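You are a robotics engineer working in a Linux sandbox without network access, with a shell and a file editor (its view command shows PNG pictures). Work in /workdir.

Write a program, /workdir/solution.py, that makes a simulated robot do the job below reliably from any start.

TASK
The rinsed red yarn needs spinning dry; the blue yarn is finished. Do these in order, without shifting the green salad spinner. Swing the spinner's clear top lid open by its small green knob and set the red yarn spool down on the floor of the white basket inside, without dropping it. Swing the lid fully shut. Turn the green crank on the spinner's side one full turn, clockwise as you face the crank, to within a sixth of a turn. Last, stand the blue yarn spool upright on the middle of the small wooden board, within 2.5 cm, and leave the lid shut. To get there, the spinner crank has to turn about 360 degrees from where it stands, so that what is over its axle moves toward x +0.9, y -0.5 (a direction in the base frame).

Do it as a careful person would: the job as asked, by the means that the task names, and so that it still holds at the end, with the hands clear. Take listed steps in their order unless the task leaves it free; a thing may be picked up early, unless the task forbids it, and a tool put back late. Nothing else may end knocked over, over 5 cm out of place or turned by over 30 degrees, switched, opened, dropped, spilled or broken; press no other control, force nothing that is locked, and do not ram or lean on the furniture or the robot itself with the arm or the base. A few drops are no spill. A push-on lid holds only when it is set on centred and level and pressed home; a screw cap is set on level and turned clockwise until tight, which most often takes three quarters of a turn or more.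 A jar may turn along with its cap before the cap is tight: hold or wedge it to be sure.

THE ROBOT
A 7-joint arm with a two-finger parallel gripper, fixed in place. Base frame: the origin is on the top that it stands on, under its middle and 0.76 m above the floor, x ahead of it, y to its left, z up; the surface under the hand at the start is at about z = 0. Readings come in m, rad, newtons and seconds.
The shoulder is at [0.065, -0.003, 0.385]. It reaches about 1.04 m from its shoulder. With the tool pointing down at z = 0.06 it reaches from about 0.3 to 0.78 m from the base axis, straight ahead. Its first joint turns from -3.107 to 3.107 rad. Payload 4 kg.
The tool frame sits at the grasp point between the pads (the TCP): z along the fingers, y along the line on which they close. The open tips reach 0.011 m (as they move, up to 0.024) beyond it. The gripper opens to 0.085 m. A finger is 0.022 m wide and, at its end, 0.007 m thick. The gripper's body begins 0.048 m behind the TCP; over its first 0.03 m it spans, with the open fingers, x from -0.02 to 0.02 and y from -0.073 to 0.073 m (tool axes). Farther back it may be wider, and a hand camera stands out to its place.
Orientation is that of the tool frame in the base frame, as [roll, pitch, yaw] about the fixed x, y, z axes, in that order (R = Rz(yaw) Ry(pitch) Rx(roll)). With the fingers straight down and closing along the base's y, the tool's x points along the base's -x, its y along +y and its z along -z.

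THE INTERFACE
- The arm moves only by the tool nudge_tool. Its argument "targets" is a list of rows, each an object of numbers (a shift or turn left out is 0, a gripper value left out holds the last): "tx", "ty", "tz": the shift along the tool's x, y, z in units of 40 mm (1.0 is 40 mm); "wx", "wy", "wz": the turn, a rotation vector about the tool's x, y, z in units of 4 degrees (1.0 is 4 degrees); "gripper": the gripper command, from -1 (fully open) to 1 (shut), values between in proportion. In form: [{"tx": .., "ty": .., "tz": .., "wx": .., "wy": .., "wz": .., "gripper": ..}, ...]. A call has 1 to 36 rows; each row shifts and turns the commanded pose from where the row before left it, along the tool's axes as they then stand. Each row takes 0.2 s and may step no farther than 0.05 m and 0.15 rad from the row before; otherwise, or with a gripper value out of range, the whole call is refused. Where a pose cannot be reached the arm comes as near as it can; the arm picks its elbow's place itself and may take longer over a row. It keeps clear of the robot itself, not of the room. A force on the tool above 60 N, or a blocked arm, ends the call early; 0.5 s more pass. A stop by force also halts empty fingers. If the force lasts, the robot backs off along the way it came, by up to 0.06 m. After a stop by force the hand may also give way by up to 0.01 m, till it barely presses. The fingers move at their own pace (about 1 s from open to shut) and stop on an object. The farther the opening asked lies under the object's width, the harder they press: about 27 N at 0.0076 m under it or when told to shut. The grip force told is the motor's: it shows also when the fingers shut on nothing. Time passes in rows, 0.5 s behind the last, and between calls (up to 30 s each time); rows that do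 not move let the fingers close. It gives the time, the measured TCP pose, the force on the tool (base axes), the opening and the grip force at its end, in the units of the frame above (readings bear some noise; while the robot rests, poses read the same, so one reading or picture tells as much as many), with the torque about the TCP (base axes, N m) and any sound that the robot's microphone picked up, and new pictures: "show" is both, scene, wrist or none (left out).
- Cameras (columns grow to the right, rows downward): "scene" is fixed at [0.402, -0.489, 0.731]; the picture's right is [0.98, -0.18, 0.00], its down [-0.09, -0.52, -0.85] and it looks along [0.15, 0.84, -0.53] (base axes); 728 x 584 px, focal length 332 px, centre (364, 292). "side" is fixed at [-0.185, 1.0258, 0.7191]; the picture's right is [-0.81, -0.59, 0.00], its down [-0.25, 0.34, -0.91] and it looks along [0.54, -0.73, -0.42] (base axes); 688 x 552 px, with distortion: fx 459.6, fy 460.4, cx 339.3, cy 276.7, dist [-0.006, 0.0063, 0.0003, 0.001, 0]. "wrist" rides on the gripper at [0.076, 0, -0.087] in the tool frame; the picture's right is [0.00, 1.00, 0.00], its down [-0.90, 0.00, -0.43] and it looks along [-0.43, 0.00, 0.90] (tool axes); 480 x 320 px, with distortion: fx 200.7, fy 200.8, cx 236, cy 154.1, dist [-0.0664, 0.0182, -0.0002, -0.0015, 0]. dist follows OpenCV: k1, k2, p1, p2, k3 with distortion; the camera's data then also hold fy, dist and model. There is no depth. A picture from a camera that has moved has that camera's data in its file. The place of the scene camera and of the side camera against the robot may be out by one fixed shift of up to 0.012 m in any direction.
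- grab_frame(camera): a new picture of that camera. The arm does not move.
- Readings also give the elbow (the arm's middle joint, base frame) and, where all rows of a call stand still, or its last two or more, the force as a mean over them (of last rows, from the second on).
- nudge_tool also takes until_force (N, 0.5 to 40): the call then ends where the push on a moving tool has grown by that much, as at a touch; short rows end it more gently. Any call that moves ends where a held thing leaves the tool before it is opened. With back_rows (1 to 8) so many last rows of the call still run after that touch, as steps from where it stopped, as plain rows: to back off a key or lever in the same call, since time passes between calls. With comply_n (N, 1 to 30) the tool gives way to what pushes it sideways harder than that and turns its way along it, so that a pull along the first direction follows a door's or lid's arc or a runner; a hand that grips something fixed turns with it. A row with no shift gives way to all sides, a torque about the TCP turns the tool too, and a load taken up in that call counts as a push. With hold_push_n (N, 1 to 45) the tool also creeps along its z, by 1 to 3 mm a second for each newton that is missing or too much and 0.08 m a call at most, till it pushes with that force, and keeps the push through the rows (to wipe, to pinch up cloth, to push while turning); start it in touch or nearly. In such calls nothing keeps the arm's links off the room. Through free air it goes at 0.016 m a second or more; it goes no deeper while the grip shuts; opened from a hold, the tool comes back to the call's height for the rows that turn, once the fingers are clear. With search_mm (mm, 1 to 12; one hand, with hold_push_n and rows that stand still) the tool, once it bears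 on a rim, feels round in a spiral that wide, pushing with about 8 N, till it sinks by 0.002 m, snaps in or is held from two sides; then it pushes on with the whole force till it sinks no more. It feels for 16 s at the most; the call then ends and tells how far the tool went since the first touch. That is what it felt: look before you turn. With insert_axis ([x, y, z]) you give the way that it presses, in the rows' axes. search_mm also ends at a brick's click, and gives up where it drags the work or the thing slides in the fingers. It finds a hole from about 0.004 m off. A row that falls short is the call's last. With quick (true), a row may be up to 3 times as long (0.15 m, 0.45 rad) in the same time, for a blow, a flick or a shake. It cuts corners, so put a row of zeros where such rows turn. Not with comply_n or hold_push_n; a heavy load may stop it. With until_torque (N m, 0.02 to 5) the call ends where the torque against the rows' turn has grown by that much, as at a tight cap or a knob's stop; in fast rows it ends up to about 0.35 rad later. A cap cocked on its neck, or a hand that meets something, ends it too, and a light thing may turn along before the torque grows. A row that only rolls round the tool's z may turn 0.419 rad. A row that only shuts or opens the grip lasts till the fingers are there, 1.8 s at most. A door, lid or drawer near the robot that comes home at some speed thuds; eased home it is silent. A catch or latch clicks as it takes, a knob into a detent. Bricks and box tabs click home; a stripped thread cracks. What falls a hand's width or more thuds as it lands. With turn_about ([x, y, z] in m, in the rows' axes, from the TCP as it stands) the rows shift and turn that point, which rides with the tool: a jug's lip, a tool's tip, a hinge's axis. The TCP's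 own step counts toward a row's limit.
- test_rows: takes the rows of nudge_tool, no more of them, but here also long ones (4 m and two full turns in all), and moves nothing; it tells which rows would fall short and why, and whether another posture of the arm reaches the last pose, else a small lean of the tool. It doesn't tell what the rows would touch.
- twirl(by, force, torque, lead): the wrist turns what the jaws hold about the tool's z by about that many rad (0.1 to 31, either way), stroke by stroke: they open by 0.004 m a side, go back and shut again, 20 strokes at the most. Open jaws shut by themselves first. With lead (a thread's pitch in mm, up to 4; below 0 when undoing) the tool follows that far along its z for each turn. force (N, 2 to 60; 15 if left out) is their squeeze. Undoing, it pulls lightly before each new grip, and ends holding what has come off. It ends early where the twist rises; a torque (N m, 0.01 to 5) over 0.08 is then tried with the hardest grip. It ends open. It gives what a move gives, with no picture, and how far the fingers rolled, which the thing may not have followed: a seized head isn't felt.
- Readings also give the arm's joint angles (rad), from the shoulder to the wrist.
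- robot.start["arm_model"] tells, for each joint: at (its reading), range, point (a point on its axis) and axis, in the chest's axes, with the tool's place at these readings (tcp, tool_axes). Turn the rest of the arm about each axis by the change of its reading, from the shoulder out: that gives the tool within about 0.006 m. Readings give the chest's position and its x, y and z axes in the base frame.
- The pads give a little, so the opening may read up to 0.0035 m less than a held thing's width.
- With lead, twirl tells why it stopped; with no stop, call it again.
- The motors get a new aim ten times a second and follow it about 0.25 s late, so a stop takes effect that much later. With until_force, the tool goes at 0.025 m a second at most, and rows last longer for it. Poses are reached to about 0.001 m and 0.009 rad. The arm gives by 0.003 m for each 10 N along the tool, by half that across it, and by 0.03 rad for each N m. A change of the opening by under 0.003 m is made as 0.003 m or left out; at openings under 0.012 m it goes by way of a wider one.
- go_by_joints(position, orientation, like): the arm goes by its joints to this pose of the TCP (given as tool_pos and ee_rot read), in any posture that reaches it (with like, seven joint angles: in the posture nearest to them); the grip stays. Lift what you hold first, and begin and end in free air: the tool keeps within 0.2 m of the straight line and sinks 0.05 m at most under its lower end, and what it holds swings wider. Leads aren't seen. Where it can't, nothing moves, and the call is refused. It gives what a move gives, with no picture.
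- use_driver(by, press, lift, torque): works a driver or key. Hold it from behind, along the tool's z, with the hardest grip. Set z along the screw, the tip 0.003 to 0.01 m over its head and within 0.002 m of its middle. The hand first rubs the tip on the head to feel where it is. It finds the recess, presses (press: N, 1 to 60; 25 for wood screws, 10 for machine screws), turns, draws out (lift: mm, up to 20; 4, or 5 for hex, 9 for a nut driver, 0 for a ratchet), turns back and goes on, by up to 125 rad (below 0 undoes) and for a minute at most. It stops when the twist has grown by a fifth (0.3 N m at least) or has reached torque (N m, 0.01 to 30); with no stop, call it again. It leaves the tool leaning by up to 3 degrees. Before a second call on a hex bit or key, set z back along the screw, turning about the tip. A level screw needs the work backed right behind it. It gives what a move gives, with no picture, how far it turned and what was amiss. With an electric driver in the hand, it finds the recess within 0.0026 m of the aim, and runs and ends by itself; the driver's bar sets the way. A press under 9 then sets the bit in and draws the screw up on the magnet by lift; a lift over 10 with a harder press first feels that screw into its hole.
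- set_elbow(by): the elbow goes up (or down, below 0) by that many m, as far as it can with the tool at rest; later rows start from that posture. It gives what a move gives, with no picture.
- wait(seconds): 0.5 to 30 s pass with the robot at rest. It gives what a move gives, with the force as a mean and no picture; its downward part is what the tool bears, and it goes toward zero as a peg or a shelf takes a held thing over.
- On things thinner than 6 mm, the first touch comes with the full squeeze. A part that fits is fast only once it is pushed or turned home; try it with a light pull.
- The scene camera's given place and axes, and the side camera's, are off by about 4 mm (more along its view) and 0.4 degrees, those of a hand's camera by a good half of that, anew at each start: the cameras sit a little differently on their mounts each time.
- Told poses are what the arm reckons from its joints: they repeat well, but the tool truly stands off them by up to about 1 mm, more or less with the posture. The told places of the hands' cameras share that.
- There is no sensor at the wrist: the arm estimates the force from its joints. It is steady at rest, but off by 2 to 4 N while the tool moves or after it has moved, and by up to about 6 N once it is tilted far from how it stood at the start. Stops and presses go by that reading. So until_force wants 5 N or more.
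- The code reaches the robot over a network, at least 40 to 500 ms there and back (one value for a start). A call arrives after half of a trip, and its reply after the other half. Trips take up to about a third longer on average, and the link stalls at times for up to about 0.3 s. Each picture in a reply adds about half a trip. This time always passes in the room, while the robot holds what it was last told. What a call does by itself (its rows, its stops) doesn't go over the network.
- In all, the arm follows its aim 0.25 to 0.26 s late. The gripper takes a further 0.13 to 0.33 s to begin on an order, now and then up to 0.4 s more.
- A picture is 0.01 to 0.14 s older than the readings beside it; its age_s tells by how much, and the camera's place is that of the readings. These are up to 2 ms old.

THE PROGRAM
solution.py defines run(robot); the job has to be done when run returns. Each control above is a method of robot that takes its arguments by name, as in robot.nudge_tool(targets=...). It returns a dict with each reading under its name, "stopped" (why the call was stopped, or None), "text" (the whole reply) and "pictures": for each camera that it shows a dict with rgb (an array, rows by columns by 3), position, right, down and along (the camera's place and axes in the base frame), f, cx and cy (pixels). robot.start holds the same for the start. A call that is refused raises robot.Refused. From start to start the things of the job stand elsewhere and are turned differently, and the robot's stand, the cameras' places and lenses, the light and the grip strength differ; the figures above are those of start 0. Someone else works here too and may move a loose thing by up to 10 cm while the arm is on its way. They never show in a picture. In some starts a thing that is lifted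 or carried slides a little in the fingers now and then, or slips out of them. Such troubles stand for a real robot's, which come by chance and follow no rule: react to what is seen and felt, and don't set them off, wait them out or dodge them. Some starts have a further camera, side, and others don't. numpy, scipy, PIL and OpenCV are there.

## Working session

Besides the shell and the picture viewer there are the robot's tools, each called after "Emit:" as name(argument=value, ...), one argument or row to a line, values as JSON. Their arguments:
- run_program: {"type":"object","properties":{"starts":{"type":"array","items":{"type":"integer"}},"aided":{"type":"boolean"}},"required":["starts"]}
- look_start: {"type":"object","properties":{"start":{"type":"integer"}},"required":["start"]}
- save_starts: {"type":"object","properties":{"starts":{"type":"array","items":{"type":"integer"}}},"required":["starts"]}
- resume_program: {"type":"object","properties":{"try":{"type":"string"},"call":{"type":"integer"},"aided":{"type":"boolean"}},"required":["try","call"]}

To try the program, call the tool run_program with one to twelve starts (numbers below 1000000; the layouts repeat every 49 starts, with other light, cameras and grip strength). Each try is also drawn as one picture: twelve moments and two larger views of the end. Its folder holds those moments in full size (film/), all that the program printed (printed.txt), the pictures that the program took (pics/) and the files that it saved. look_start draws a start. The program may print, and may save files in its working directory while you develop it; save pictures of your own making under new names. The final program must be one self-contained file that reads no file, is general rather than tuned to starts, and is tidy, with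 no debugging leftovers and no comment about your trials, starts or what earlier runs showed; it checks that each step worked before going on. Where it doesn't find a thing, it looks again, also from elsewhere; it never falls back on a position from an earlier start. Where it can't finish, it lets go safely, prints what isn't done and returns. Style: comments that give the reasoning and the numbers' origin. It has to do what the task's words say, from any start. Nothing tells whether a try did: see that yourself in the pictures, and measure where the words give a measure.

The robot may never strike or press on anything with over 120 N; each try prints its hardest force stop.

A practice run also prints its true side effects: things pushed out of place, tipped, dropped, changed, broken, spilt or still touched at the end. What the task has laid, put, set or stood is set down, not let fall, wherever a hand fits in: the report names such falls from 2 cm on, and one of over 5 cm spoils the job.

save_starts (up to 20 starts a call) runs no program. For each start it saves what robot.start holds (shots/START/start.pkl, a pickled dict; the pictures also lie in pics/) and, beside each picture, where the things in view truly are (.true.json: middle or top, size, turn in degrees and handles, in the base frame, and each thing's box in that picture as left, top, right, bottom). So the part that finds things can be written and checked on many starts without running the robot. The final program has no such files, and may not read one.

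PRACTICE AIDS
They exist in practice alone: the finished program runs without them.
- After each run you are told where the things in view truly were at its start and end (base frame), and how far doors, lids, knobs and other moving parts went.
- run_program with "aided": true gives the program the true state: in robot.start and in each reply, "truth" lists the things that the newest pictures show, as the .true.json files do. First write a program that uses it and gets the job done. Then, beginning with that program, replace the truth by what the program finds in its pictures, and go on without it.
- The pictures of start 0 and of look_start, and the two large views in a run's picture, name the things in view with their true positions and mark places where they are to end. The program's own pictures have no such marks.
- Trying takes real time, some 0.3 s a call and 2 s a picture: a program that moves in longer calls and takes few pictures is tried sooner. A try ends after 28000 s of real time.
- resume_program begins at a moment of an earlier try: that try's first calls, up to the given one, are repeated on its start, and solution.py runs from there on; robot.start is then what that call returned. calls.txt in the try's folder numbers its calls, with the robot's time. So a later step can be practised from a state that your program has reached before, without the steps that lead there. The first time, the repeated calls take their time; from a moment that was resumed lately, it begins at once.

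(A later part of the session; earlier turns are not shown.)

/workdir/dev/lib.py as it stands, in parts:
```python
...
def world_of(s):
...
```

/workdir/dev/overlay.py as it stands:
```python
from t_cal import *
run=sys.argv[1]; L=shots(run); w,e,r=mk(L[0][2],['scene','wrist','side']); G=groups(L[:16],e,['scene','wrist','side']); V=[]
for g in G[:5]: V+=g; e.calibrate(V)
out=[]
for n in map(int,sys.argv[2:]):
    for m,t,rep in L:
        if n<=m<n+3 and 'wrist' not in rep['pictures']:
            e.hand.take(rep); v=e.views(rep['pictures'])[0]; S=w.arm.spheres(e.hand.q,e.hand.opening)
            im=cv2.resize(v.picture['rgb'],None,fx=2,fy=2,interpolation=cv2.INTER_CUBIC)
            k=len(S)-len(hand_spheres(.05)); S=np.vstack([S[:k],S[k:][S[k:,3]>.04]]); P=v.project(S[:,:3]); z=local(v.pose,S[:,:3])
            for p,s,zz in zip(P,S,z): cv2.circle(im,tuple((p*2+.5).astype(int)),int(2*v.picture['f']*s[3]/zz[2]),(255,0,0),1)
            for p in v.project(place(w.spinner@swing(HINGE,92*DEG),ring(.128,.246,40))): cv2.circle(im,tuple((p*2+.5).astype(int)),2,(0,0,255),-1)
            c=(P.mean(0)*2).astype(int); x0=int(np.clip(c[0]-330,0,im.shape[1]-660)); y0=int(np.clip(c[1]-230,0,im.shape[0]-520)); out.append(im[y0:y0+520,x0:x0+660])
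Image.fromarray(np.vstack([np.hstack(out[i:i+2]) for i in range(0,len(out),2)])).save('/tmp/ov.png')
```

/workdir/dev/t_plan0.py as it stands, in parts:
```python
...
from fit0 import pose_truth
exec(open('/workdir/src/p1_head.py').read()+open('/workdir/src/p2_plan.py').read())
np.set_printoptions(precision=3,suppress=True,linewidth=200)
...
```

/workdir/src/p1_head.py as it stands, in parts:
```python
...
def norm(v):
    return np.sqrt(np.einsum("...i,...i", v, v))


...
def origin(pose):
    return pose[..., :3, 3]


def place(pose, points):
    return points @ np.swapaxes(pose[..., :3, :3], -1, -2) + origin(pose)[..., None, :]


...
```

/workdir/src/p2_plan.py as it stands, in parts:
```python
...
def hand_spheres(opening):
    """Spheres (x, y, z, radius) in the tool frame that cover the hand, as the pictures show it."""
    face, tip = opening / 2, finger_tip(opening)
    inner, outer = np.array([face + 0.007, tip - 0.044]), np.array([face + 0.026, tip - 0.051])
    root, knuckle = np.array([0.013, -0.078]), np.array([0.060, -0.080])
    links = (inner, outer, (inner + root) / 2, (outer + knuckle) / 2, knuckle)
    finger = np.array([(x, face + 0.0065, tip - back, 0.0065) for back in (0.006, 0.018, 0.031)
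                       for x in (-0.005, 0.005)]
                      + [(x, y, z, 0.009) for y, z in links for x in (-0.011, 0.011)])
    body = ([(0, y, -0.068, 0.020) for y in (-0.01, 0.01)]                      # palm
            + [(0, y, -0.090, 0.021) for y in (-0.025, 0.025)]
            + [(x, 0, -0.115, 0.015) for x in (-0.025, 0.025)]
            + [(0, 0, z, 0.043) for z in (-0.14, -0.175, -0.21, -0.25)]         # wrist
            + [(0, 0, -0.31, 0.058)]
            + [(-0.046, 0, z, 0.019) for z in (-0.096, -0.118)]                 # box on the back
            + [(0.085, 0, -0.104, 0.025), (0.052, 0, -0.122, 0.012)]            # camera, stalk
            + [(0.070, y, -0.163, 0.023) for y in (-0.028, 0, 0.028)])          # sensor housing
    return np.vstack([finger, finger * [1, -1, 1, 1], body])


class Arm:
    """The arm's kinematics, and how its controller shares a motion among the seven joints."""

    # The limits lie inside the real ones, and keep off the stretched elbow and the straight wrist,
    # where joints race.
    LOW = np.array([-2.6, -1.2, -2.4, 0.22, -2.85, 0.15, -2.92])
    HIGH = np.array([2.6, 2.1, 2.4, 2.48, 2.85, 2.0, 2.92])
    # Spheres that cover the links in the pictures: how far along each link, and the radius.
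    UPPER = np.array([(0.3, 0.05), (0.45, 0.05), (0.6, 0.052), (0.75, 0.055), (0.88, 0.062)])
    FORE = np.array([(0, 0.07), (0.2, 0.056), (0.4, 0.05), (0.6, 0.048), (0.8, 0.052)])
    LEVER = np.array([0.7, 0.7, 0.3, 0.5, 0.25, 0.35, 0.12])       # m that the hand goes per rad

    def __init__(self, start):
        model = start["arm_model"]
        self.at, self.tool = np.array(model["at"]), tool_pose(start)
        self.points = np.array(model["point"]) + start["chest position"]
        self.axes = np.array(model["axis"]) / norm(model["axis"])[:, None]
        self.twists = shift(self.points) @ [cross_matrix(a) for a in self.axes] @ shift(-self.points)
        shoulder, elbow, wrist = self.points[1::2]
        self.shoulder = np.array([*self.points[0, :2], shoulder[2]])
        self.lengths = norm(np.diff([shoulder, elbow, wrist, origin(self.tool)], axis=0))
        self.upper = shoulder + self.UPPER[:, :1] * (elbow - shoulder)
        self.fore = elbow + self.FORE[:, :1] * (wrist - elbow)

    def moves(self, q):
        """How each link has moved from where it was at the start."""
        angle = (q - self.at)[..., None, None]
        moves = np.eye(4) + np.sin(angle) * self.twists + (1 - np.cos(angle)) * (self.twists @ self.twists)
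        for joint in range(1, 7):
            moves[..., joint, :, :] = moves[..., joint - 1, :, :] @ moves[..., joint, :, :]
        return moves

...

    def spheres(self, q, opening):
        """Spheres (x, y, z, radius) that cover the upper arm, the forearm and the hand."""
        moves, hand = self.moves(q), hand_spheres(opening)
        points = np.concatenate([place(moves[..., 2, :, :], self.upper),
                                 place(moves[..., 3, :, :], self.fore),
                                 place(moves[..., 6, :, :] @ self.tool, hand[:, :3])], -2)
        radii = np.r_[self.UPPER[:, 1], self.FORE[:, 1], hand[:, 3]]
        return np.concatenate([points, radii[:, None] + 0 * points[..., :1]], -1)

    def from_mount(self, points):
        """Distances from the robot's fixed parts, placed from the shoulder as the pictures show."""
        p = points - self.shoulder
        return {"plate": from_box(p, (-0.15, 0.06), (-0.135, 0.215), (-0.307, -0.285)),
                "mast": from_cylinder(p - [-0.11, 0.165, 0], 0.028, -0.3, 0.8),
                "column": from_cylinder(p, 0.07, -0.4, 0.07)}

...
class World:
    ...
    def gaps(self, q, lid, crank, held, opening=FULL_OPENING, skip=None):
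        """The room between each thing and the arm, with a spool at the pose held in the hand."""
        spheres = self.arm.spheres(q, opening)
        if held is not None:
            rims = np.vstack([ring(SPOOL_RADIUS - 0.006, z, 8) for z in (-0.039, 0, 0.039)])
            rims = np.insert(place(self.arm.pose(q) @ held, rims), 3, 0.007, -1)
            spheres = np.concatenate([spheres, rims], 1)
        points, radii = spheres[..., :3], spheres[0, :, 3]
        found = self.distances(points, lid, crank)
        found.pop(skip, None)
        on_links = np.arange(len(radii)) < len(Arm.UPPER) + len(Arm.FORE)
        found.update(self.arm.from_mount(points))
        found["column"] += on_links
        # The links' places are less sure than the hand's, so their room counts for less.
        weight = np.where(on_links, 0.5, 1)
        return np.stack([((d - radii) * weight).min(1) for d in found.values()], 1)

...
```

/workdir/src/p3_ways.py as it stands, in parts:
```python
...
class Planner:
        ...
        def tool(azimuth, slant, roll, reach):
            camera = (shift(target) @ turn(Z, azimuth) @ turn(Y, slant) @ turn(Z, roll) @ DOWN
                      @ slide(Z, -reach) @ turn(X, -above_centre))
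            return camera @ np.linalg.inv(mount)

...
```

View /tmp/ov.png

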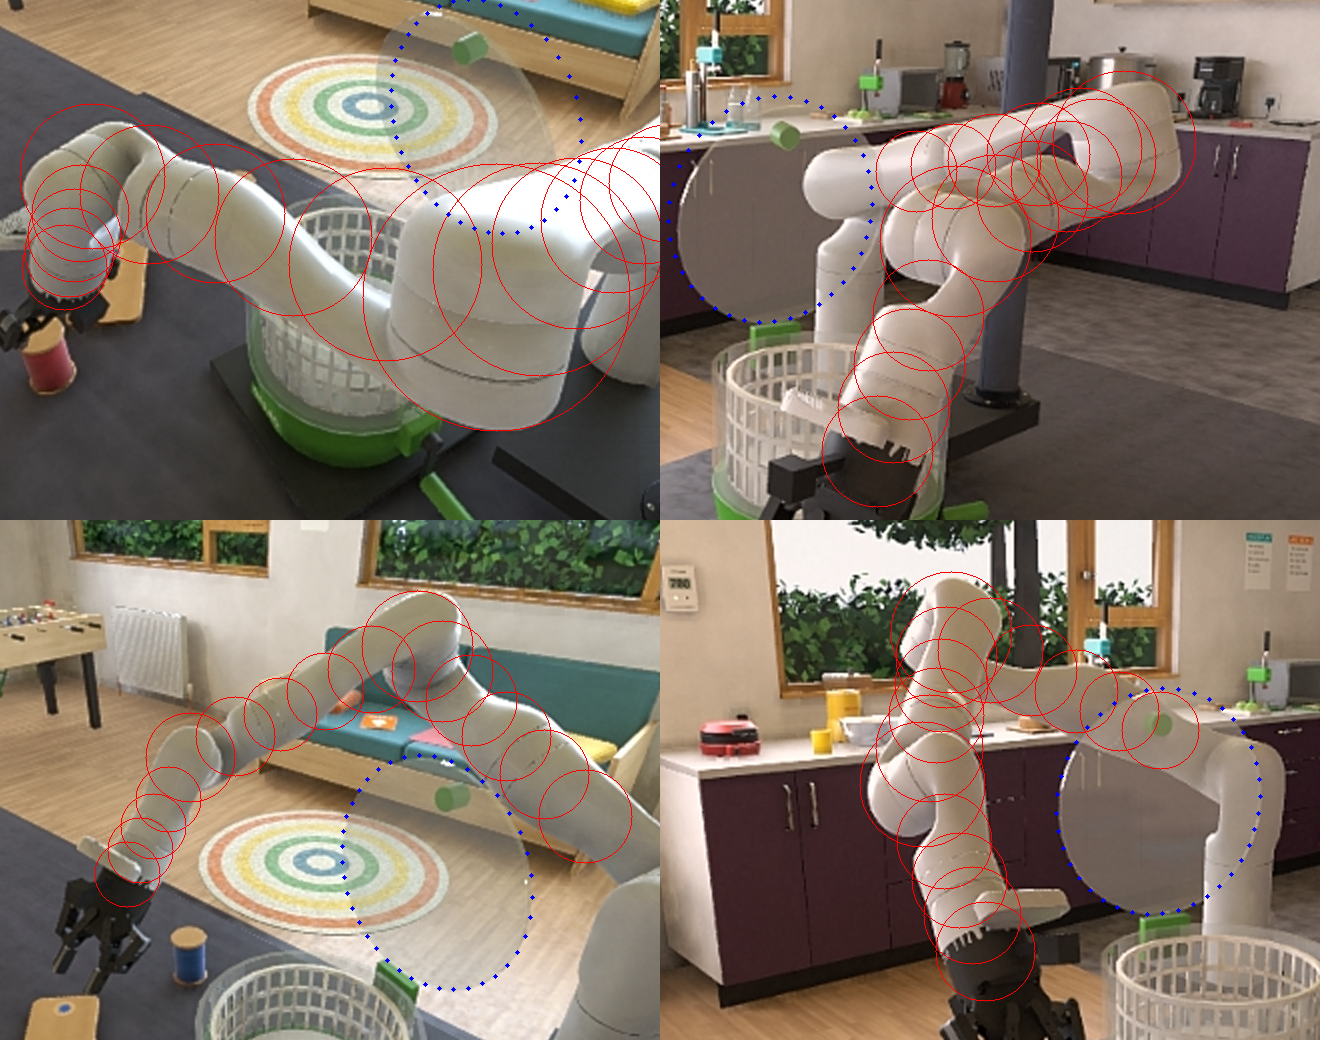

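```bash
cd /workdir && python - <<'E'
p='src/p2_plan.py'; s=open(p).read()
old=s[s.index("    # Spheres that cover the links"):s.index("    LEVER = ")]
new='''    # At each bending joint the two links lie side by side.  Spheres that cover them, as the
    # pictures show: the joint, mm on along the arm, mm aside along the joint's axis, the radius.
    LINKS = np.array([
        (1, -1, -35, 55), (1, 0, 35, 55), (1, 50, 38, 48), (1, 100, 25, 48), (1, 155, 8, 50),
        (1, 210, 0, 50), (3, -155, 8, 50), (3, -100, 25, 48), (3, -50, 38, 48), (3, -1, 35, 55),
        (3, 0, -35, 55), (3, 55, -38, 44), (3, 105, -25, 42), (3, 155, -8, 42), (3, 205, 0, 42),
        (5, -55, -20, 42), (5, -1, -25, 45), (5, 0, 25, 45), (5, 55, 20, 42)])
'''
s=s.replace(old,new)
old=s[s.index("        shoulder, elbow, wrist = self.points[1::2]"):s.index("    def moves(self, q)")]
new='''        self.shoulder = np.array([*self.points[0, :2], self.points[1, 2]])
        self.lengths = norm(np.diff([*self.points[1::2], origin(self.tool)], axis=0))
        joint, (along, aside, self.radii) = self.LINKS[:, 0], self.LINKS[:, 1:].T / 1000
        self.link = joint - (along < 0)
        # The rolling joints' axes lie along the links, and point back to the base.
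        self.centres = (self.points[joint] + aside[:, None] * self.axes[joint]
                        - along[:, None] * self.axes[np.where(along < 0, joint - 1, joint + 1)])

'''
s=s.replace(old,new)
old=s[s.index("    def spheres(self, q, opening)"):s.index("    def from_mount")]
new='''    def spheres(self, q, opening):
        """Spheres (x, y, z, radius) that cover the links and the hand."""
        moves, hand = self.moves(q), hand_spheres(opening)
        links = place(moves[..., self.link, :, :], self.centres[:, None])[..., 0, :]
        points = np.concatenate([links, place(moves[..., 6, :, :] @ self.tool, hand[:, :3])], -2)
        radii = np.r_[self.radii, hand[:, 3]]
        return np.concatenate([points, radii[:, None] + 0 * points[..., :1]], -1)

'''
s=s.replace(old,new)
s=s.replace("len(Arm.UPPER) + len(Arm.FORE)","len(Arm.LINKS)")
s=s.replace('''            + [(0, 0, z, 0.043) for z in (-0.14, -0.175, -0.21, -0.25)]         # wrist
            + [(0, 0, -0.31, 0.058)]
''','''            + [(0, 0, z, 0.043) for z in (-0.14, -0.175, -0.21)]                # wrist
''')
open(p,'w').write(s)
E
cd dev; python - <<'E'
from lib import *
d,w=world_of(0); a=w.arm; print(a.axes,a.points,a.at,a.tool[:3,2],sep='\n')
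E
python overlay.py 016_start32 106 50; grep -h -B1 -A1 "elb 0.0[3-9]\|REFUSED" ../runs/016_*/log.txt | grep -v "   fit" | cut -c1-330
```

```text
[[ 0.     0.     1.   ]
 [-0.846  0.533  0.   ]
 [-0.059 -0.094 -0.994]
 [-0.797  0.603 -0.009]
 [-0.554 -0.738 -0.384]
 [-0.8    0.6   -0.   ]
 [-0.    -0.     1.   ]]
[[ 0.06   0.     0.257]
 [ 0.064 -0.003  0.385]
 [ 0.082  0.013  0.594]
 [ 0.09   0.037  0.803]
 [ 0.2    0.195  0.883]
 [ 0.259  0.273  0.924]
 [ 0.259  0.273  0.756]]
[ 1.008  0.111  0.086  1.066 -0.01   1.965  2.214]
[-0.    -0.001 -1.   ]
75 swing_lid/swing/travel go_by 0 t 142.3 [0.185, 0.4611, 0.7378] F [-1.0, 2.0, 1.1] op 0.0506 0.0 q [-0.115, 0.422, -1.182, 1.309, -0.948, 1.34, 0.988] elb 0.001  
REFUSED go_by_joints it found no way there; nothing moved
76 swing_lid/swing/travel nudge 18 t 146.6 [0.3898, 0.3706, 0.7821] F [-0.2, 2.2, 2.4] op 0.0506 0.0 q [-0.429, 0.674, -1.225, 1.351, -1.197, 1.297, 1.333] elb 0.002  
REFUSED go_by_joints it found no way there; nothing moved
77 swing_lid/swing/travel nudge 18 t 150.9 [0.5879, 0.1657, 0.7916] F [2.3, 5.4, 3.7] op 0.0506 0.1 q [-0.735, 0.93, -1.251, 1.388, -1.47, 1.236, 1.784] elb 0.001  
--
34 swing_lid/swing/travel go_by 0 t 79.8 [0.2387, 0.2846, 0.3791] F [0.5, -2.2, -1.8] op 0.0505 0.0 q [1.471, 0.485, -0.431, 2.005, 0.948, 1.651, 0.942] elb 0.006  
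REFUSED go_by_joints it found no way there; nothing moved
35 swing_lid/swing/travel nudge 18 t 84.2 [0.318, 0.2013, 0.3949] F [0.5, -3.0, -0.3] op 0.0505 0.1 q [1.381, 0.333, -0.084, 2.039, 0.866, 1.496, -0.365] elb 0.002  
--
47 load_red/inspect/close_by/viewpoints/travel go_by 0 t 106.0 [0.5011, -0.052, 0.541] F [-2.6, -2.2, 1.3] op 0.0499 0.0 q [-1.489, 1.108, -1.518, 1.613, -0.41, 1.11, 0.438] elb 0.082  
48 load_red/inspect/close_by/viewpoints/travel go_by 0 t 108.5 [0.6067, 0.1332, 0.3553] F [-2.3, -2.7, 1.4] op 0.0499 0.1 q [-0.894, 1.216, -1.391, 1.536, 0.126, 0.822, 0.726] elb 0.003  
--
REFUSED go_by_joints it found no way there; nothing moved
4 survey/viewpoints/travel nudge 18 t 15.6 [0.3938, 0.0587, 0.5853] F [0.4, 1.0, -1.2] op 0.0853 0.2 q [-1.655, -0.37, -0.927, 1.471, -0.712, 1.794, -0.997] elb 0.091  
5 survey/viewpoints/travel go_by 0 t 20.4 [0.4333, 0.0391, 0.647] F [0.6, 2.8, -0.3] op 0.0853 0.1 q [-1.159, -0.054, -0.632, 1.372, -0.749, 1.674, 0.361] elb 0.001  
--
89 swing_lid/swing/travel go_by 0 t 194.0 [0.3648, -0.2255, 1.0621] F [1.9, -0.5, -7.6] op 0.05 0.1 q [0.833, -0.169, 0.353, 0.967, 1.721, 1.429, 0.269] elb 0.001  
REFUSED go_by_joints it found no way there; nothing moved
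90 swing_lid/swing/travel nudge 27 t 200.4 [0.5088, 0.1068, 1.0293] F [2.8, 2.0, -7.3] op 0.05 0.1 q [1.035, 0.291, 0.234, 0.853, 1.871, 1.503, -0.478] elb 0.005  
--
151 turn_crank/swing/travel go_by 0 t 314.1 [0.8268, 0.0996, 0.4059] F [1.1, 5.0, -1.5] op 0.036 0.1 q [-0.26, 1.115, 0.016, 0.709, -1.337, 1.408, 0.342] elb 0.001  
REFUSED go_by_joints it found no way there; nothing moved
152 turn_crank/swing/travel nudge 9 t 316.9 [0.8018, 0.1256, 0.4279] F [3.5, 4.8, -3.7] op 0.036 0.0 q [-0.316, 1.23, -0.187, 0.789, -1.52, 1.52, 0.41] elb 0.002  
--
181 turn_crank/swing nudge 3 t 370.2 [0.8109, 0.1986, 0.4675] F [3.0, 5.8, -1.3] op 0.036 0.1 q [-0.14, 1.14, 0.014, 0.536, -1.395, 1.491, 0.147] elb 0.001  
REFUSED go_by_joints it found no way there; nothing moved
182 turn_crank/swing/travel nudge 9 t 373.4 [0.8163, 0.1967, 0.4495] F [3.4, 4.7, -3.0] op 0.036 0.0 q [-0.187, 1.267, -0.138, 0.607, -1.553, 1.501, 0.284] elb 0.002  
```

View /tmp/ov.png

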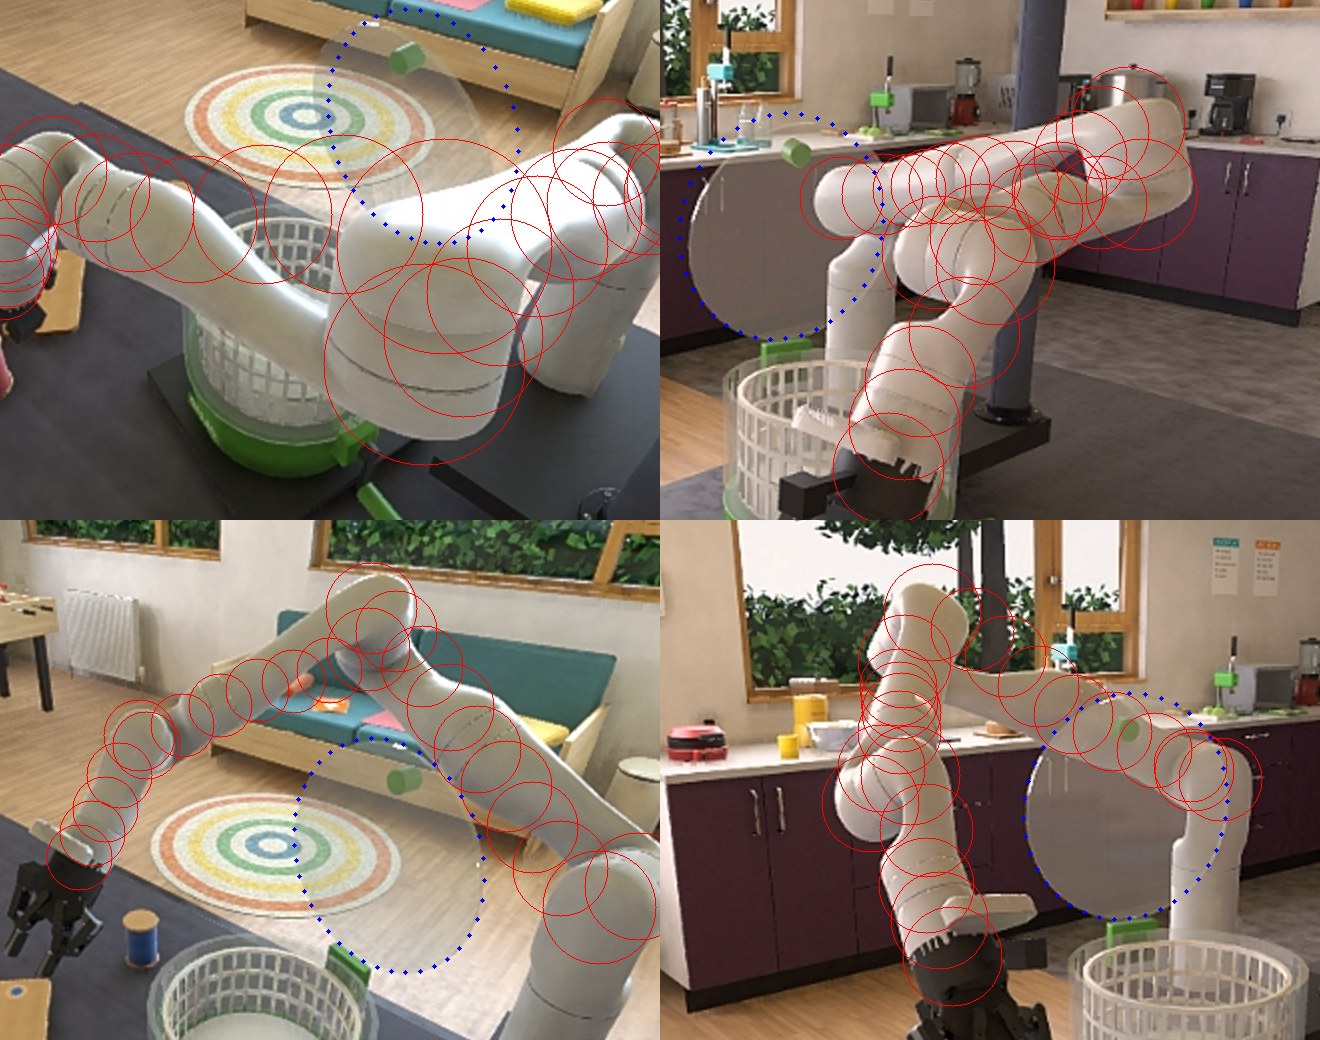

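```bash
cd /workdir; ls; ls src dev runs | head -100; cat build.sh; wc -l src/*
```

```text
__pycache__
build.sh
common.py
dev
mont.py
old
pics
runs
shots
solution.py
src
start0
tab.py
dev:
aided1.py
base0.py
dims.npy
e1.py
e2.py
e3.py
e4.py
fit0.py
fit1.py
lib.py
overlay.py
par.sh
probe1.py
probe_start
replay.py
spy.py
sum.py
survey_only.py
t_cal.py
t_col.py
t_diag.py
t_find.py
t_link.py
t_null.py
t_plan0.py
t_plan1.py
t_plate.py
t_static.py

runs:
003_start7
004_start2
005_start2
006_start2
007_start1
007_start2
008_start1
008_start2
009_start1
009_start10
009_start23
009_start31
010_start23
011_start10
012_start0
012_start3
013_start1
013_start2
013_start4
013_start5
013_start7
013_start8
014_start0
014_start1
014_start10
014_start11
014_start12
014_start13
014_start2
014_start3
014_start4
014_start6
014_start7
014_start9
015_start32
016_start1
016_start10
016_start2
016_start23
016_start31
016_start32
016_start6

src:
p1_head.py
p2_plan.py
p3_ways.py
p4_hand.py
p5_eyes.py
p6_find.py
p7_job.py
#!/bin/bash
cd /workdir; cat src/p*.py > solution.py; [ "$1" = spy ] && cat dev/spy.py >> solution.py; python -m py_compile solution.py && wc -l solution.py
  173 src/p1_head.py
  270 src/p2_plan.py
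  218 src/p3_ways.py
   71 src/p4_hand.py
  136 src/p5_eyes.py
  166 src/p6_find.py
  295 src/p7_job.py
 1329 total
```

```bash
cd /workdir; cat src/p1_head.py src/p2_plan.py
```

```text
"""Salad spinner job: open the lid, load the red spool, shut, crank once, shelve the blue spool.

The things are found by fitting their known shapes to outlines in the pictures.  The spinner
slides under a push of 2 to 4 N, which is less than the arm can feel, so every motion is planned
against a model of the arm and of the table, and each step is checked before the next begins.
Lengths are in m, angles in rad, and poses are 4 x 4 matrices (or arrays of them).
"""
import itertools
from collections import namedtuple

import cv2
import numpy as np
from scipy.ndimage import map_coordinates
from scipy.optimize import least_squares
from scipy.sparse.csgraph import dijkstra
from scipy.spatial.transform import Rotation

X, Y, Z = np.eye(3)
DEG = np.pi / 180

# The spinner in its own frame: origin on the table under its axis, x towards the crank, y towards
# the hinge.  All sizes of things are those of their outlines in the pictures.
WALL_RADIUS, RIM_HEIGHT, LID_TOP = 0.128, 0.243, 0.250
BASKET_RADIUS, BASKET_FLOOR = 0.098, 0.119
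HINGE = np.array([0.0, 0.1355, 0.244])
KNOB_END, KNOB_RADIUS, KNOB_LENGTH = np.array([0.0, -0.0895, 0.274]), 0.013, 0.024
AXLE = np.array([0.0, 0.0, 0.094])
HANDLE_END, HANDLE_RADIUS, HANDLE_LENGTH = np.array([0.217, 0.0, 0.029]), 0.011, 0.062
SPOOL_RADIUS, SPOOL_HALF, YARN_RADIUS, FLANGE = 0.030, 0.045, 0.027, 0.006
BOARD_HALF, BOARD_TOP = (0.090, 0.055), 0.012
FULL_OPENING = 0.085


class Setback(Exception):
    """An attempt at a step has failed; the message says how."""


class NoRoom(Setback):
    """No way has been found for the arm; it has not moved."""


# ----------------------------------------------------------------------------------- geometry

def norm(v):
    return np.sqrt(np.einsum("...i,...i", v, v))


def shift(vector):
    pose = np.zeros(np.shape(vector)[:-1] + (4, 4)) + np.eye(4)
    pose[..., :3, 3] = vector
    return pose


def slide(axis, length):
    return shift(np.multiply.outer(length, axis))


def cross_matrix(axis):
    return np.pad(np.cross(np.eye(3), axis), (0, 1))


def turn(axis, angle):
    cross, angle = cross_matrix(axis), np.asarray(angle, float)[..., None, None]
    return np.eye(4) + np.sin(angle) * cross + (1 - np.cos(angle)) * (cross @ cross)


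def twist(six):
    """The pose given by a shift and a rotation vector."""
    pose = shift(six[..., :3])
    pose[..., :3, :3] = Rotation.from_rotvec(six[..., 3:]).as_matrix()
    return pose


def between(first, second):
    """The shift and rotation vector that lead from one pose to another, in the first's axes."""
    step = np.linalg.inv(first) @ second
    return np.concatenate([origin(step), Rotation.from_matrix(step[..., :3, :3]).as_rotvec()], -1)


def near(first, second, length, angle):
    miss = between(first, second)
    return norm(miss[:3]) < length and norm(miss[3:]) < angle


def line(first, second, count):
    return first @ twist(np.linspace(0, 1, count)[:, None] * between(first, second))


def tool_pose(reply):
    return twist(np.r_[reply["tool_pos"], Rotation.from_euler("xyz", reply["ee_rot"]).as_rotvec()])


def origin(pose):
    return pose[..., :3, 3]


def place(pose, points):
    return points @ np.swapaxes(pose[..., :3, :3], -1, -2) + origin(pose)[..., None, :]


def local(pose, points):
    return (points - origin(pose)[..., None, :]) @ pose[..., :3, :3]


def swing(pivot, angle):
    """Lid and crank both turn about the spinner's -x: the lid opens, the crank goes clockwise."""
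    return shift(pivot) @ turn(-X, angle) @ shift(-pivot)


def knob_pose(angle):
    """Knob and handle have their origin at their free end, and z out along their axis."""
    return swing(HINGE, angle) @ shift(KNOB_END)


def handle_pose(angle):
    return swing(AXLE, angle) @ shift(HANDLE_END) @ turn(Y, 90 * DEG)


def ring(radius, z, count=24):
    angle = np.linspace(0, 2 * np.pi, count, endpoint=False)
    return np.stack([radius * np.cos(angle), radius * np.sin(angle), np.full(count, z)], 1)


def cylinder(radius, bottom, top):
    return np.vstack([ring(radius, bottom), ring(radius, top)])


def box(xs, ys, zs):
    return np.array(list(itertools.product(xs, ys, zs)), float)


def outside(*excess):
    """Signed distance from a box or cylinder, given how far a point exceeds each of its bounds."""
    deepest = np.maximum.reduce(excess)
    return np.where(deepest < 0, deepest, np.sqrt(sum(np.maximum(e, 0) ** 2 for e in excess)))


def past(value, low, high):
    return abs(value - (low + high) / 2) - (high - low) / 2


def from_box(p, *spans):
    return outside(*(past(p[..., i], *span) for i, span in enumerate(spans)))


def from_cylinder(p, radius, bottom, top):
    return outside(norm(p[..., :2]) - radius, past(p[..., 2], bottom, top))


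def search(cost, low, high, count=1500, widest=np.inf):
    """The parameters within bounds with the least cost, and that cost.

    It tries count random samples, then ever closer ones round the best so far, starting within
    a tenth of each range or of widest.
    """
    random = np.random.default_rng(0)
    low, high = np.array(low, float), np.array(high, float)
    samples = random.uniform(low, high, (count, len(low)))
    kept, costs = np.empty((0, len(low))), np.empty(0)
    for spread, keep in ((0.1, 60), (0.06, 40), (0.04, 20), (0.02, 10), (0.01, 5), (0, 1)):
        batches = np.array_split(samples, 1 + len(samples) // 1000)
        costs = np.concatenate([costs] + [cost(*batch.T[..., None]) for batch in batches])
        kept = np.vstack([kept, samples])
        order = costs.argsort()[:keep]
        kept, costs = kept[order], costs[order]
        samples = random.normal(random.choice(kept, min(count // 6, 1500)),
                                spread * np.minimum(high - low, widest)).clip(low, high)
    return kept[0], costs[0]


# Fingers straight down, closing along y, camera towards -x.
DOWN = turn(Y, np.pi)


# ------------------------------------------------------------------- model of the arm and table

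def finger_tip(opening):
    """How far the tips reach past the TCP: they swing on links 0.0575 long as they close."""
    return 0.011 + np.sqrt(0.0575 ** 2 - (0.037 - (FULL_OPENING - opening) / 2) ** 2) - 0.044


def hand_spheres(opening):
    """Spheres (x, y, z, radius) in the tool frame that cover the hand, as the pictures show it."""
    face, tip = opening / 2, finger_tip(opening)
    inner, outer = np.array([face + 0.007, tip - 0.044]), np.array([face + 0.026, tip - 0.051])
    root, knuckle = np.array([0.013, -0.078]), np.array([0.060, -0.080])
    links = (inner, outer, (inner + root) / 2, (outer + knuckle) / 2, knuckle)
    finger = np.array([(x, face + 0.0065, tip - back, 0.0065) for back in (0.006, 0.018, 0.031)
                       for x in (-0.005, 0.005)]
                      + [(x, y, z, 0.009) for y, z in links for x in (-0.011, 0.011)])
    body = ([(0, y, -0.068, 0.020) for y in (-0.01, 0.01)]                      # palm
            + [(0, y, -0.090, 0.021) for y in (-0.025, 0.025)]
            + [(x, 0, -0.115, 0.015) for x in (-0.025, 0.025)]
            + [(0, 0, z, 0.043) for z in (-0.14, -0.175, -0.21)]                # wrist
            + [(-0.046, 0, z, 0.019) for z in (-0.096, -0.118)]                 # box on the back
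            + [(0.085, 0, -0.104, 0.025), (0.052, 0, -0.122, 0.012)]            # camera, stalk
            + [(0.070, y, -0.163, 0.023) for y in (-0.028, 0, 0.028)])          # sensor housing
    return np.vstack([finger, finger * [1, -1, 1, 1], body])


class Arm:
    """The arm's kinematics, and how its controller shares a motion among the seven joints."""

    # The limits lie inside the real ones, and keep off the stretched elbow and the straight wrist,
    # where joints race.
    LOW = np.array([-2.6, -1.2, -2.4, 0.22, -2.85, 0.15, -2.92])
    HIGH = np.array([2.6, 2.1, 2.4, 2.48, 2.85, 2.0, 2.92])
    # At each bending joint the two links lie side by side.  Spheres that cover them, as the
    # pictures show: the joint, mm on along the arm, mm aside along the joint's axis, the radius.
    LINKS = np.array([
        (1, -1, -35, 55), (1, 0, 35, 55), (1, 50, 38, 48), (1, 100, 25, 48), (1, 155, 8, 50),
        (1, 210, 0, 50), (3, -155, 8, 50), (3, -100, 25, 48), (3, -50, 38, 48), (3, -1, 35, 55),
        (3, 0, -35, 55), (3, 55, -38, 44), (3, 105, -25, 42), (3, 155, -8, 42), (3, 205, 0, 42),
        (5, -55, -20, 42), (5, -1, -25, 45), (5, 0, 25, 45), (5, 55, 20, 42)])
    LEVER = np.array([0.7, 0.7, 0.3, 0.5, 0.25, 0.35, 0.12])       # m that the hand goes per rad

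    def __init__(self, start):
        model = start["arm_model"]
        self.at, self.tool = np.array(model["at"]), tool_pose(start)
        self.points = np.array(model["point"]) + start["chest position"]
        self.axes = np.array(model["axis"]) / norm(model["axis"])[:, None]
        self.twists = shift(self.points) @ [cross_matrix(a) for a in self.axes] @ shift(-self.points)
        self.shoulder = np.array([*self.points[0, :2], self.points[1, 2]])
        self.lengths = norm(np.diff([*self.points[1::2], origin(self.tool)], axis=0))
        joint, (along, aside, self.radii) = self.LINKS[:, 0], self.LINKS[:, 1:].T / 1000
        self.link = joint - (along < 0)
        # The rolling joints' axes lie along the links, and point back to the base.
        self.centres = (self.points[joint] + aside[:, None] * self.axes[joint]
                        - along[:, None] * self.axes[np.where(along < 0, joint - 1, joint + 1)])

    def moves(self, q):
        """How each link has moved from where it was at the start."""
        angle = (q - self.at)[..., None, None]
        moves = np.eye(4) + np.sin(angle) * self.twists + (1 - np.cos(angle)) * (self.twists @ self.twists)
        for joint in range(1, 7):
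            moves[..., joint, :, :] = moves[..., joint - 1, :, :] @ moves[..., joint, :, :]
        return moves

    def pose(self, q):
        return self.moves(q)[..., 6, :, :] @ self.tool

    def spheres(self, q, opening):
        """Spheres (x, y, z, radius) that cover the links and the hand."""
        moves, hand = self.moves(q), hand_spheres(opening)
        links = place(moves[..., self.link, :, :], self.centres[:, None])[..., 0, :]
        points = np.concatenate([links, place(moves[..., 6, :, :] @ self.tool, hand[:, :3])], -2)
        radii = np.r_[self.radii, hand[:, 3]]
        return np.concatenate([points, radii[:, None] + 0 * points[..., :1]], -1)

    def from_mount(self, points):
        """Distances from the robot's fixed parts, placed from the shoulder as the pictures show."""
        p = points - self.shoulder
        return {"plate": from_box(p, (-0.15, 0.06), (-0.135, 0.215), (-0.307, -0.285)),
                "mast": from_cylinder(p - [-0.11, 0.165, 0], 0.028, -0.3, 0.8),
                "column": from_cylinder(p, 0.07, -0.4, 0.07)}

    def step(self, q, goal):
        """Like the controller, goes towards the goal by the least motion of the joints."""
        moves = self.moves(q)
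        tool = moves[..., 6, :, :] @ self.tool
        axes = (moves[..., :3, :3] @ self.axes[..., None])[..., 0]
        arms = origin(tool)[..., None, :] - place(moves, self.points[:, None])[..., 0, :]
        rates = np.concatenate([np.cross(axes, arms), axes], -1)
        miss = np.concatenate([origin(goal) - origin(tool),
                               np.cross(tool[..., :3, :3], goal[..., :3, :3], axis=-2).sum(-1) / 2], -1)
        damped = np.swapaxes(rates, -1, -2) @ rates + 1e-5 * np.eye(6)
        return q + np.clip((rates @ np.linalg.solve(damped, miss[..., None]))[..., 0], -0.6, 0.6)

    def follow(self, q, poses):
        """The postures through which rows along these poses (... x steps x 4 x 4) lead."""
        way = []
        for goal in np.moveaxis(poses, -3, 0):
            q = self.step(self.step(q, goal), goal)
            # Out of reach, the elbow's angle goes on below zero, so that the search can find back.
            way.append(q - np.eye(7)[3] * self.overreach(goal)[..., None])
        return np.stack(way, -2)

    def wrist(self, pose):
        return origin(pose) - self.lengths[2] * pose[..., :3, 2] - self.shoulder

    def overreach(self, pose):
        return (norm(self.wrist(pose)) > self.lengths[:2].sum()) * 4 * norm(self.wrist(pose))

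    def posture(self, pose, q3):
        """Joint angles for tool poses, with the elbow swung aside by joint 3.

        The closed form leaves out the links' small sideways offsets; follow makes up for them.
        """
        (upper, fore, _), wrist = self.lengths, self.wrist(pose)
        q4 = np.arccos(np.clip((norm(wrist) ** 2 - upper ** 2 - fore ** 2) / (2 * upper * fore), -1, 0.98))
        out, radius = fore * np.sin(q4), norm(wrist[..., :2])
        aside = np.arcsin(np.clip(out * np.sin(q3) / radius, -1, 1))
        q1 = np.arctan2(wrist[..., 1], wrist[..., 0]) + aside
        q2 = (np.arctan2(radius * np.cos(aside), wrist[..., 2])
              - np.arctan2(out * np.cos(q3), upper + fore * np.cos(q4)))
        rest = turn(Y, -q4) @ turn(Z, q3) @ turn(Y, -q2) @ turn(Z, -q1) @ pose
        q5 = -np.arctan2(rest[..., 1, 2], rest[..., 0, 2])
        q6 = np.arccos(np.clip(rest[..., 2, 2], -1, 1))
        q7 = np.arctan2(rest[..., 2, 1], rest[..., 2, 0])
        q = np.stack([q1, q2, q3 + 0 * q1, q4, q5, q6, q7], -1)
        return self.follow(q, pose[..., None, :, :])[..., 0, :]


BLOCKED = 100.0


def tightness(room):
    """Sums what it costs to have this much room: under 1 each while there is any, else BLOCKED."""
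    return np.where(room > 0, np.exp(-abs(room)), BLOCKED * (1 - room)).sum(-1)


class World:
    """What is known to stand on the table, and what it costs the arm to come near it."""

    def __init__(self, arm):
        self.arm = arm
        self.things = {}            # poses of "spinner", "red spool", "blue spool" and "board"
        self.lid = self.crank = 0.0

    @property
    def spinner(self):
        return self.things["spinner"]

    @property
    def table(self):
        return origin(self.spinner)[2]

    def resting(self, name, x, y, yaw, lying):
        """Poses of a thing at rest at these places; a spool may be in the basket or on the board."""
        points = np.stack([x, y, self.table + 0 * x], -1)
        if "spool" in name:
            on_board = self.distances(points + 0.005 * Z, self.lid, self.crank).get("board", 1) < 0
            in_basket = norm(points - origin(self.spinner)) < BASKET_RADIUS
            points[..., 2] += (np.where(in_basket, BASKET_FLOOR, BOARD_TOP * on_board)
                               + np.where(lying, SPOOL_RADIUS, SPOOL_HALF))
        return shift(points) @ turn(Z, yaw) @ turn(Y, lying * 90 * DEG)

    def settled(self, name, pose):
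        """The pose at rest that is nearest to the given one."""
        lying = abs(pose[2:3, 2]) < 0.7
        heading = pose[:, 2 if lying[0] else 0]
        return self.resting(name, *pose[:2, 3:], np.arctan2(heading[1], heading[0]), lying)[0]

    def distances(self, points, lid, crank):
        """Signed distances of points (N x M x 3) from each thing and each part of the spinner."""
        found = {}
        for name, pose in self.things.items():
            p = local(pose, points)
            if name == "board":
                found[name] = from_box(p, *((-h, h) for h in BOARD_HALF), (0, BOARD_TOP))
            elif name != "spinner":
                found[name] = from_cylinder(p, SPOOL_RADIUS, -SPOOL_HALF, SPOOL_HALF)
            else:
                on_lid, on_handle = local(swing(HINGE, lid), p), local(handle_pose(crank), p)
                found.update(
                    table=p[..., 2],
                    bowl=np.maximum(from_cylinder(p, WALL_RADIUS, 0, RIM_HEIGHT),
                                    -from_cylinder(p, BASKET_RADIUS, BASKET_FLOOR, 1)),
                    mat=from_box(p, (-0.135, 0.135), (-0.135, 0.135), (0, 0.012)),
                    hinge=from_box(p, (-0.03, 0.03), (0.12, 0.141), (0.2, LID_TOP)),
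                    gear=from_box(p, (0.11, 0.141), (-0.025, 0.025), (0.072, 0.114)),
                    lid=from_cylinder(on_lid, WALL_RADIUS, RIM_HEIGHT, LID_TOP),
                    knob=from_cylinder(on_lid - KNOB_END, KNOB_RADIUS, -KNOB_LENGTH, 0),
                    crank=from_box(on_handle, (-0.077, 0.01), (-0.012, 0.012), (-0.077, -0.063)),
                    handle=from_cylinder(on_handle, HANDLE_RADIUS, -HANDLE_LENGTH, 0))
        return found

    def gaps(self, q, lid, crank, held, opening=FULL_OPENING, skip=None):
        """The room between each thing and the arm, with a spool at the pose held in the hand."""
        spheres = self.arm.spheres(q, opening)
        if held is not None:
            rims = np.vstack([ring(SPOOL_RADIUS - 0.006, z, 8) for z in (-0.039, 0, 0.039)])
            rims = np.insert(place(self.arm.pose(q) @ held, rims), 3, 0.007, -1)
            spheres = np.concatenate([spheres, rims], 1)
        points, radii = spheres[..., :3], spheres[0, :, 3]
        found = self.distances(points, lid, crank)
        found.pop(skip, None)
        on_links = np.arange(len(radii)) < len(Arm.LINKS)
        found.update(self.arm.from_mount(points))
        found["column"] += on_links
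        # The links' places are less sure than the hand's, so their room counts for less.
        weight = np.where(on_links, 0.5, 1)
        return np.stack([((d - radii) * weight).min(1) for d in found.values()], 1)

    def cost(self, q, berth=0.007, lid=None, crank=None, held=None, **state):
        """Cost of postures (ways x steps x 7); it rises within berth of things and near limits."""
        cost = tightness(np.minimum(q - self.arm.LOW, self.arm.HIGH - q) / 0.1)
        # Only ways within the limits are worth the test for collisions; the others rank behind.
        good = np.broadcast_to((cost < BLOCKED).all(-1, keepdims=True), cost.shape)
        if good.any():
            lid = np.broadcast_to(self.lid if lid is None else lid, cost.shape)[good]
            crank = np.broadcast_to(self.crank if crank is None else crank, cost.shape)[good]
            if held is not None:
                held = np.broadcast_to(held, cost.shape + (4, 4))[good]
            cost[good] += tightness(self.gaps(q[good], lid, crank, held, **state) / berth)
        return np.where(good, cost, cost + 5 * BLOCKED)

    def way_cost(self, q, *legs):
        """Cost of ways from the postures q along legs, each given as (poses, state of things)."""
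        total = 0
        for poses, state in legs:
            way = self.arm.follow(q, poses)
            cost, q = self.cost(way, **state), way[:, -1]
            flips = (abs(np.diff(way, axis=1)) > 0.9).any((1, 2))
            total += (cost.max(1) + cost.mean(1)) / 2 + BLOCKED * (flips | (cost.max(1) > BLOCKED))
        return total

    def route(self, start, goal, **state):
        """Postures from one to another, with straight legs between that give things a wide berth.

        They are picked among random ones.  Only the legs that lie on the shortest way so far are
        tested, until that way consists of tested legs alone.
        """
        random, lever = np.random.default_rng(0), self.arm.LEVER

        def cost(q):
            return self.cost(q[:, None], 0.03, **state)

        # The arm may have come to rest in touch with something, and has to be let out of that.
        limit = BLOCKED + cost(start[None]).max()
        for count in (100, 300):
            along = np.clip(random.uniform(-0.5, 1.5, (count, 1)), 0, 1)
            nodes = random.normal(start + along * (goal - start),
                                  random.uniform(0.02, 0.25, (count, 1)) / lever.clip(0.4))
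            nodes = np.vstack([start, goal, nodes[cost(nodes)[:, 0].argsort()[:count // 3]]])
            lengths, nearness = norm((nodes[:, None] - nodes) * lever), cost(nodes).clip(0, 3)
            weights, tested = (lengths + 0.05) * (1 + nearness + nearness.T), set()
            while True:
                total, before = dijkstra(weights, indices=1, return_predecessors=True)
                if np.isinf(total[0]):
                    break
                path = [0]
                while path[-1] != 1:
                    path.append(before[path[-1]])
                untested = set(zip(path, path[1:])) - tested
                if not untested:
                    return nodes[path]
                for i, j in untested:
                    leg = cost(np.linspace(nodes[i], nodes[j], 3 + int(lengths[i, j] / 0.015)))
                    factor = 1 + 3 * leg.mean() if leg.max() < limit else np.inf
                    weights[i, j] = weights[j, i] = (lengths[i, j] + 0.05) * factor
                    tested.update([(i, j), (j, i)])
        raise NoRoom("there is no free way for the arm")
```

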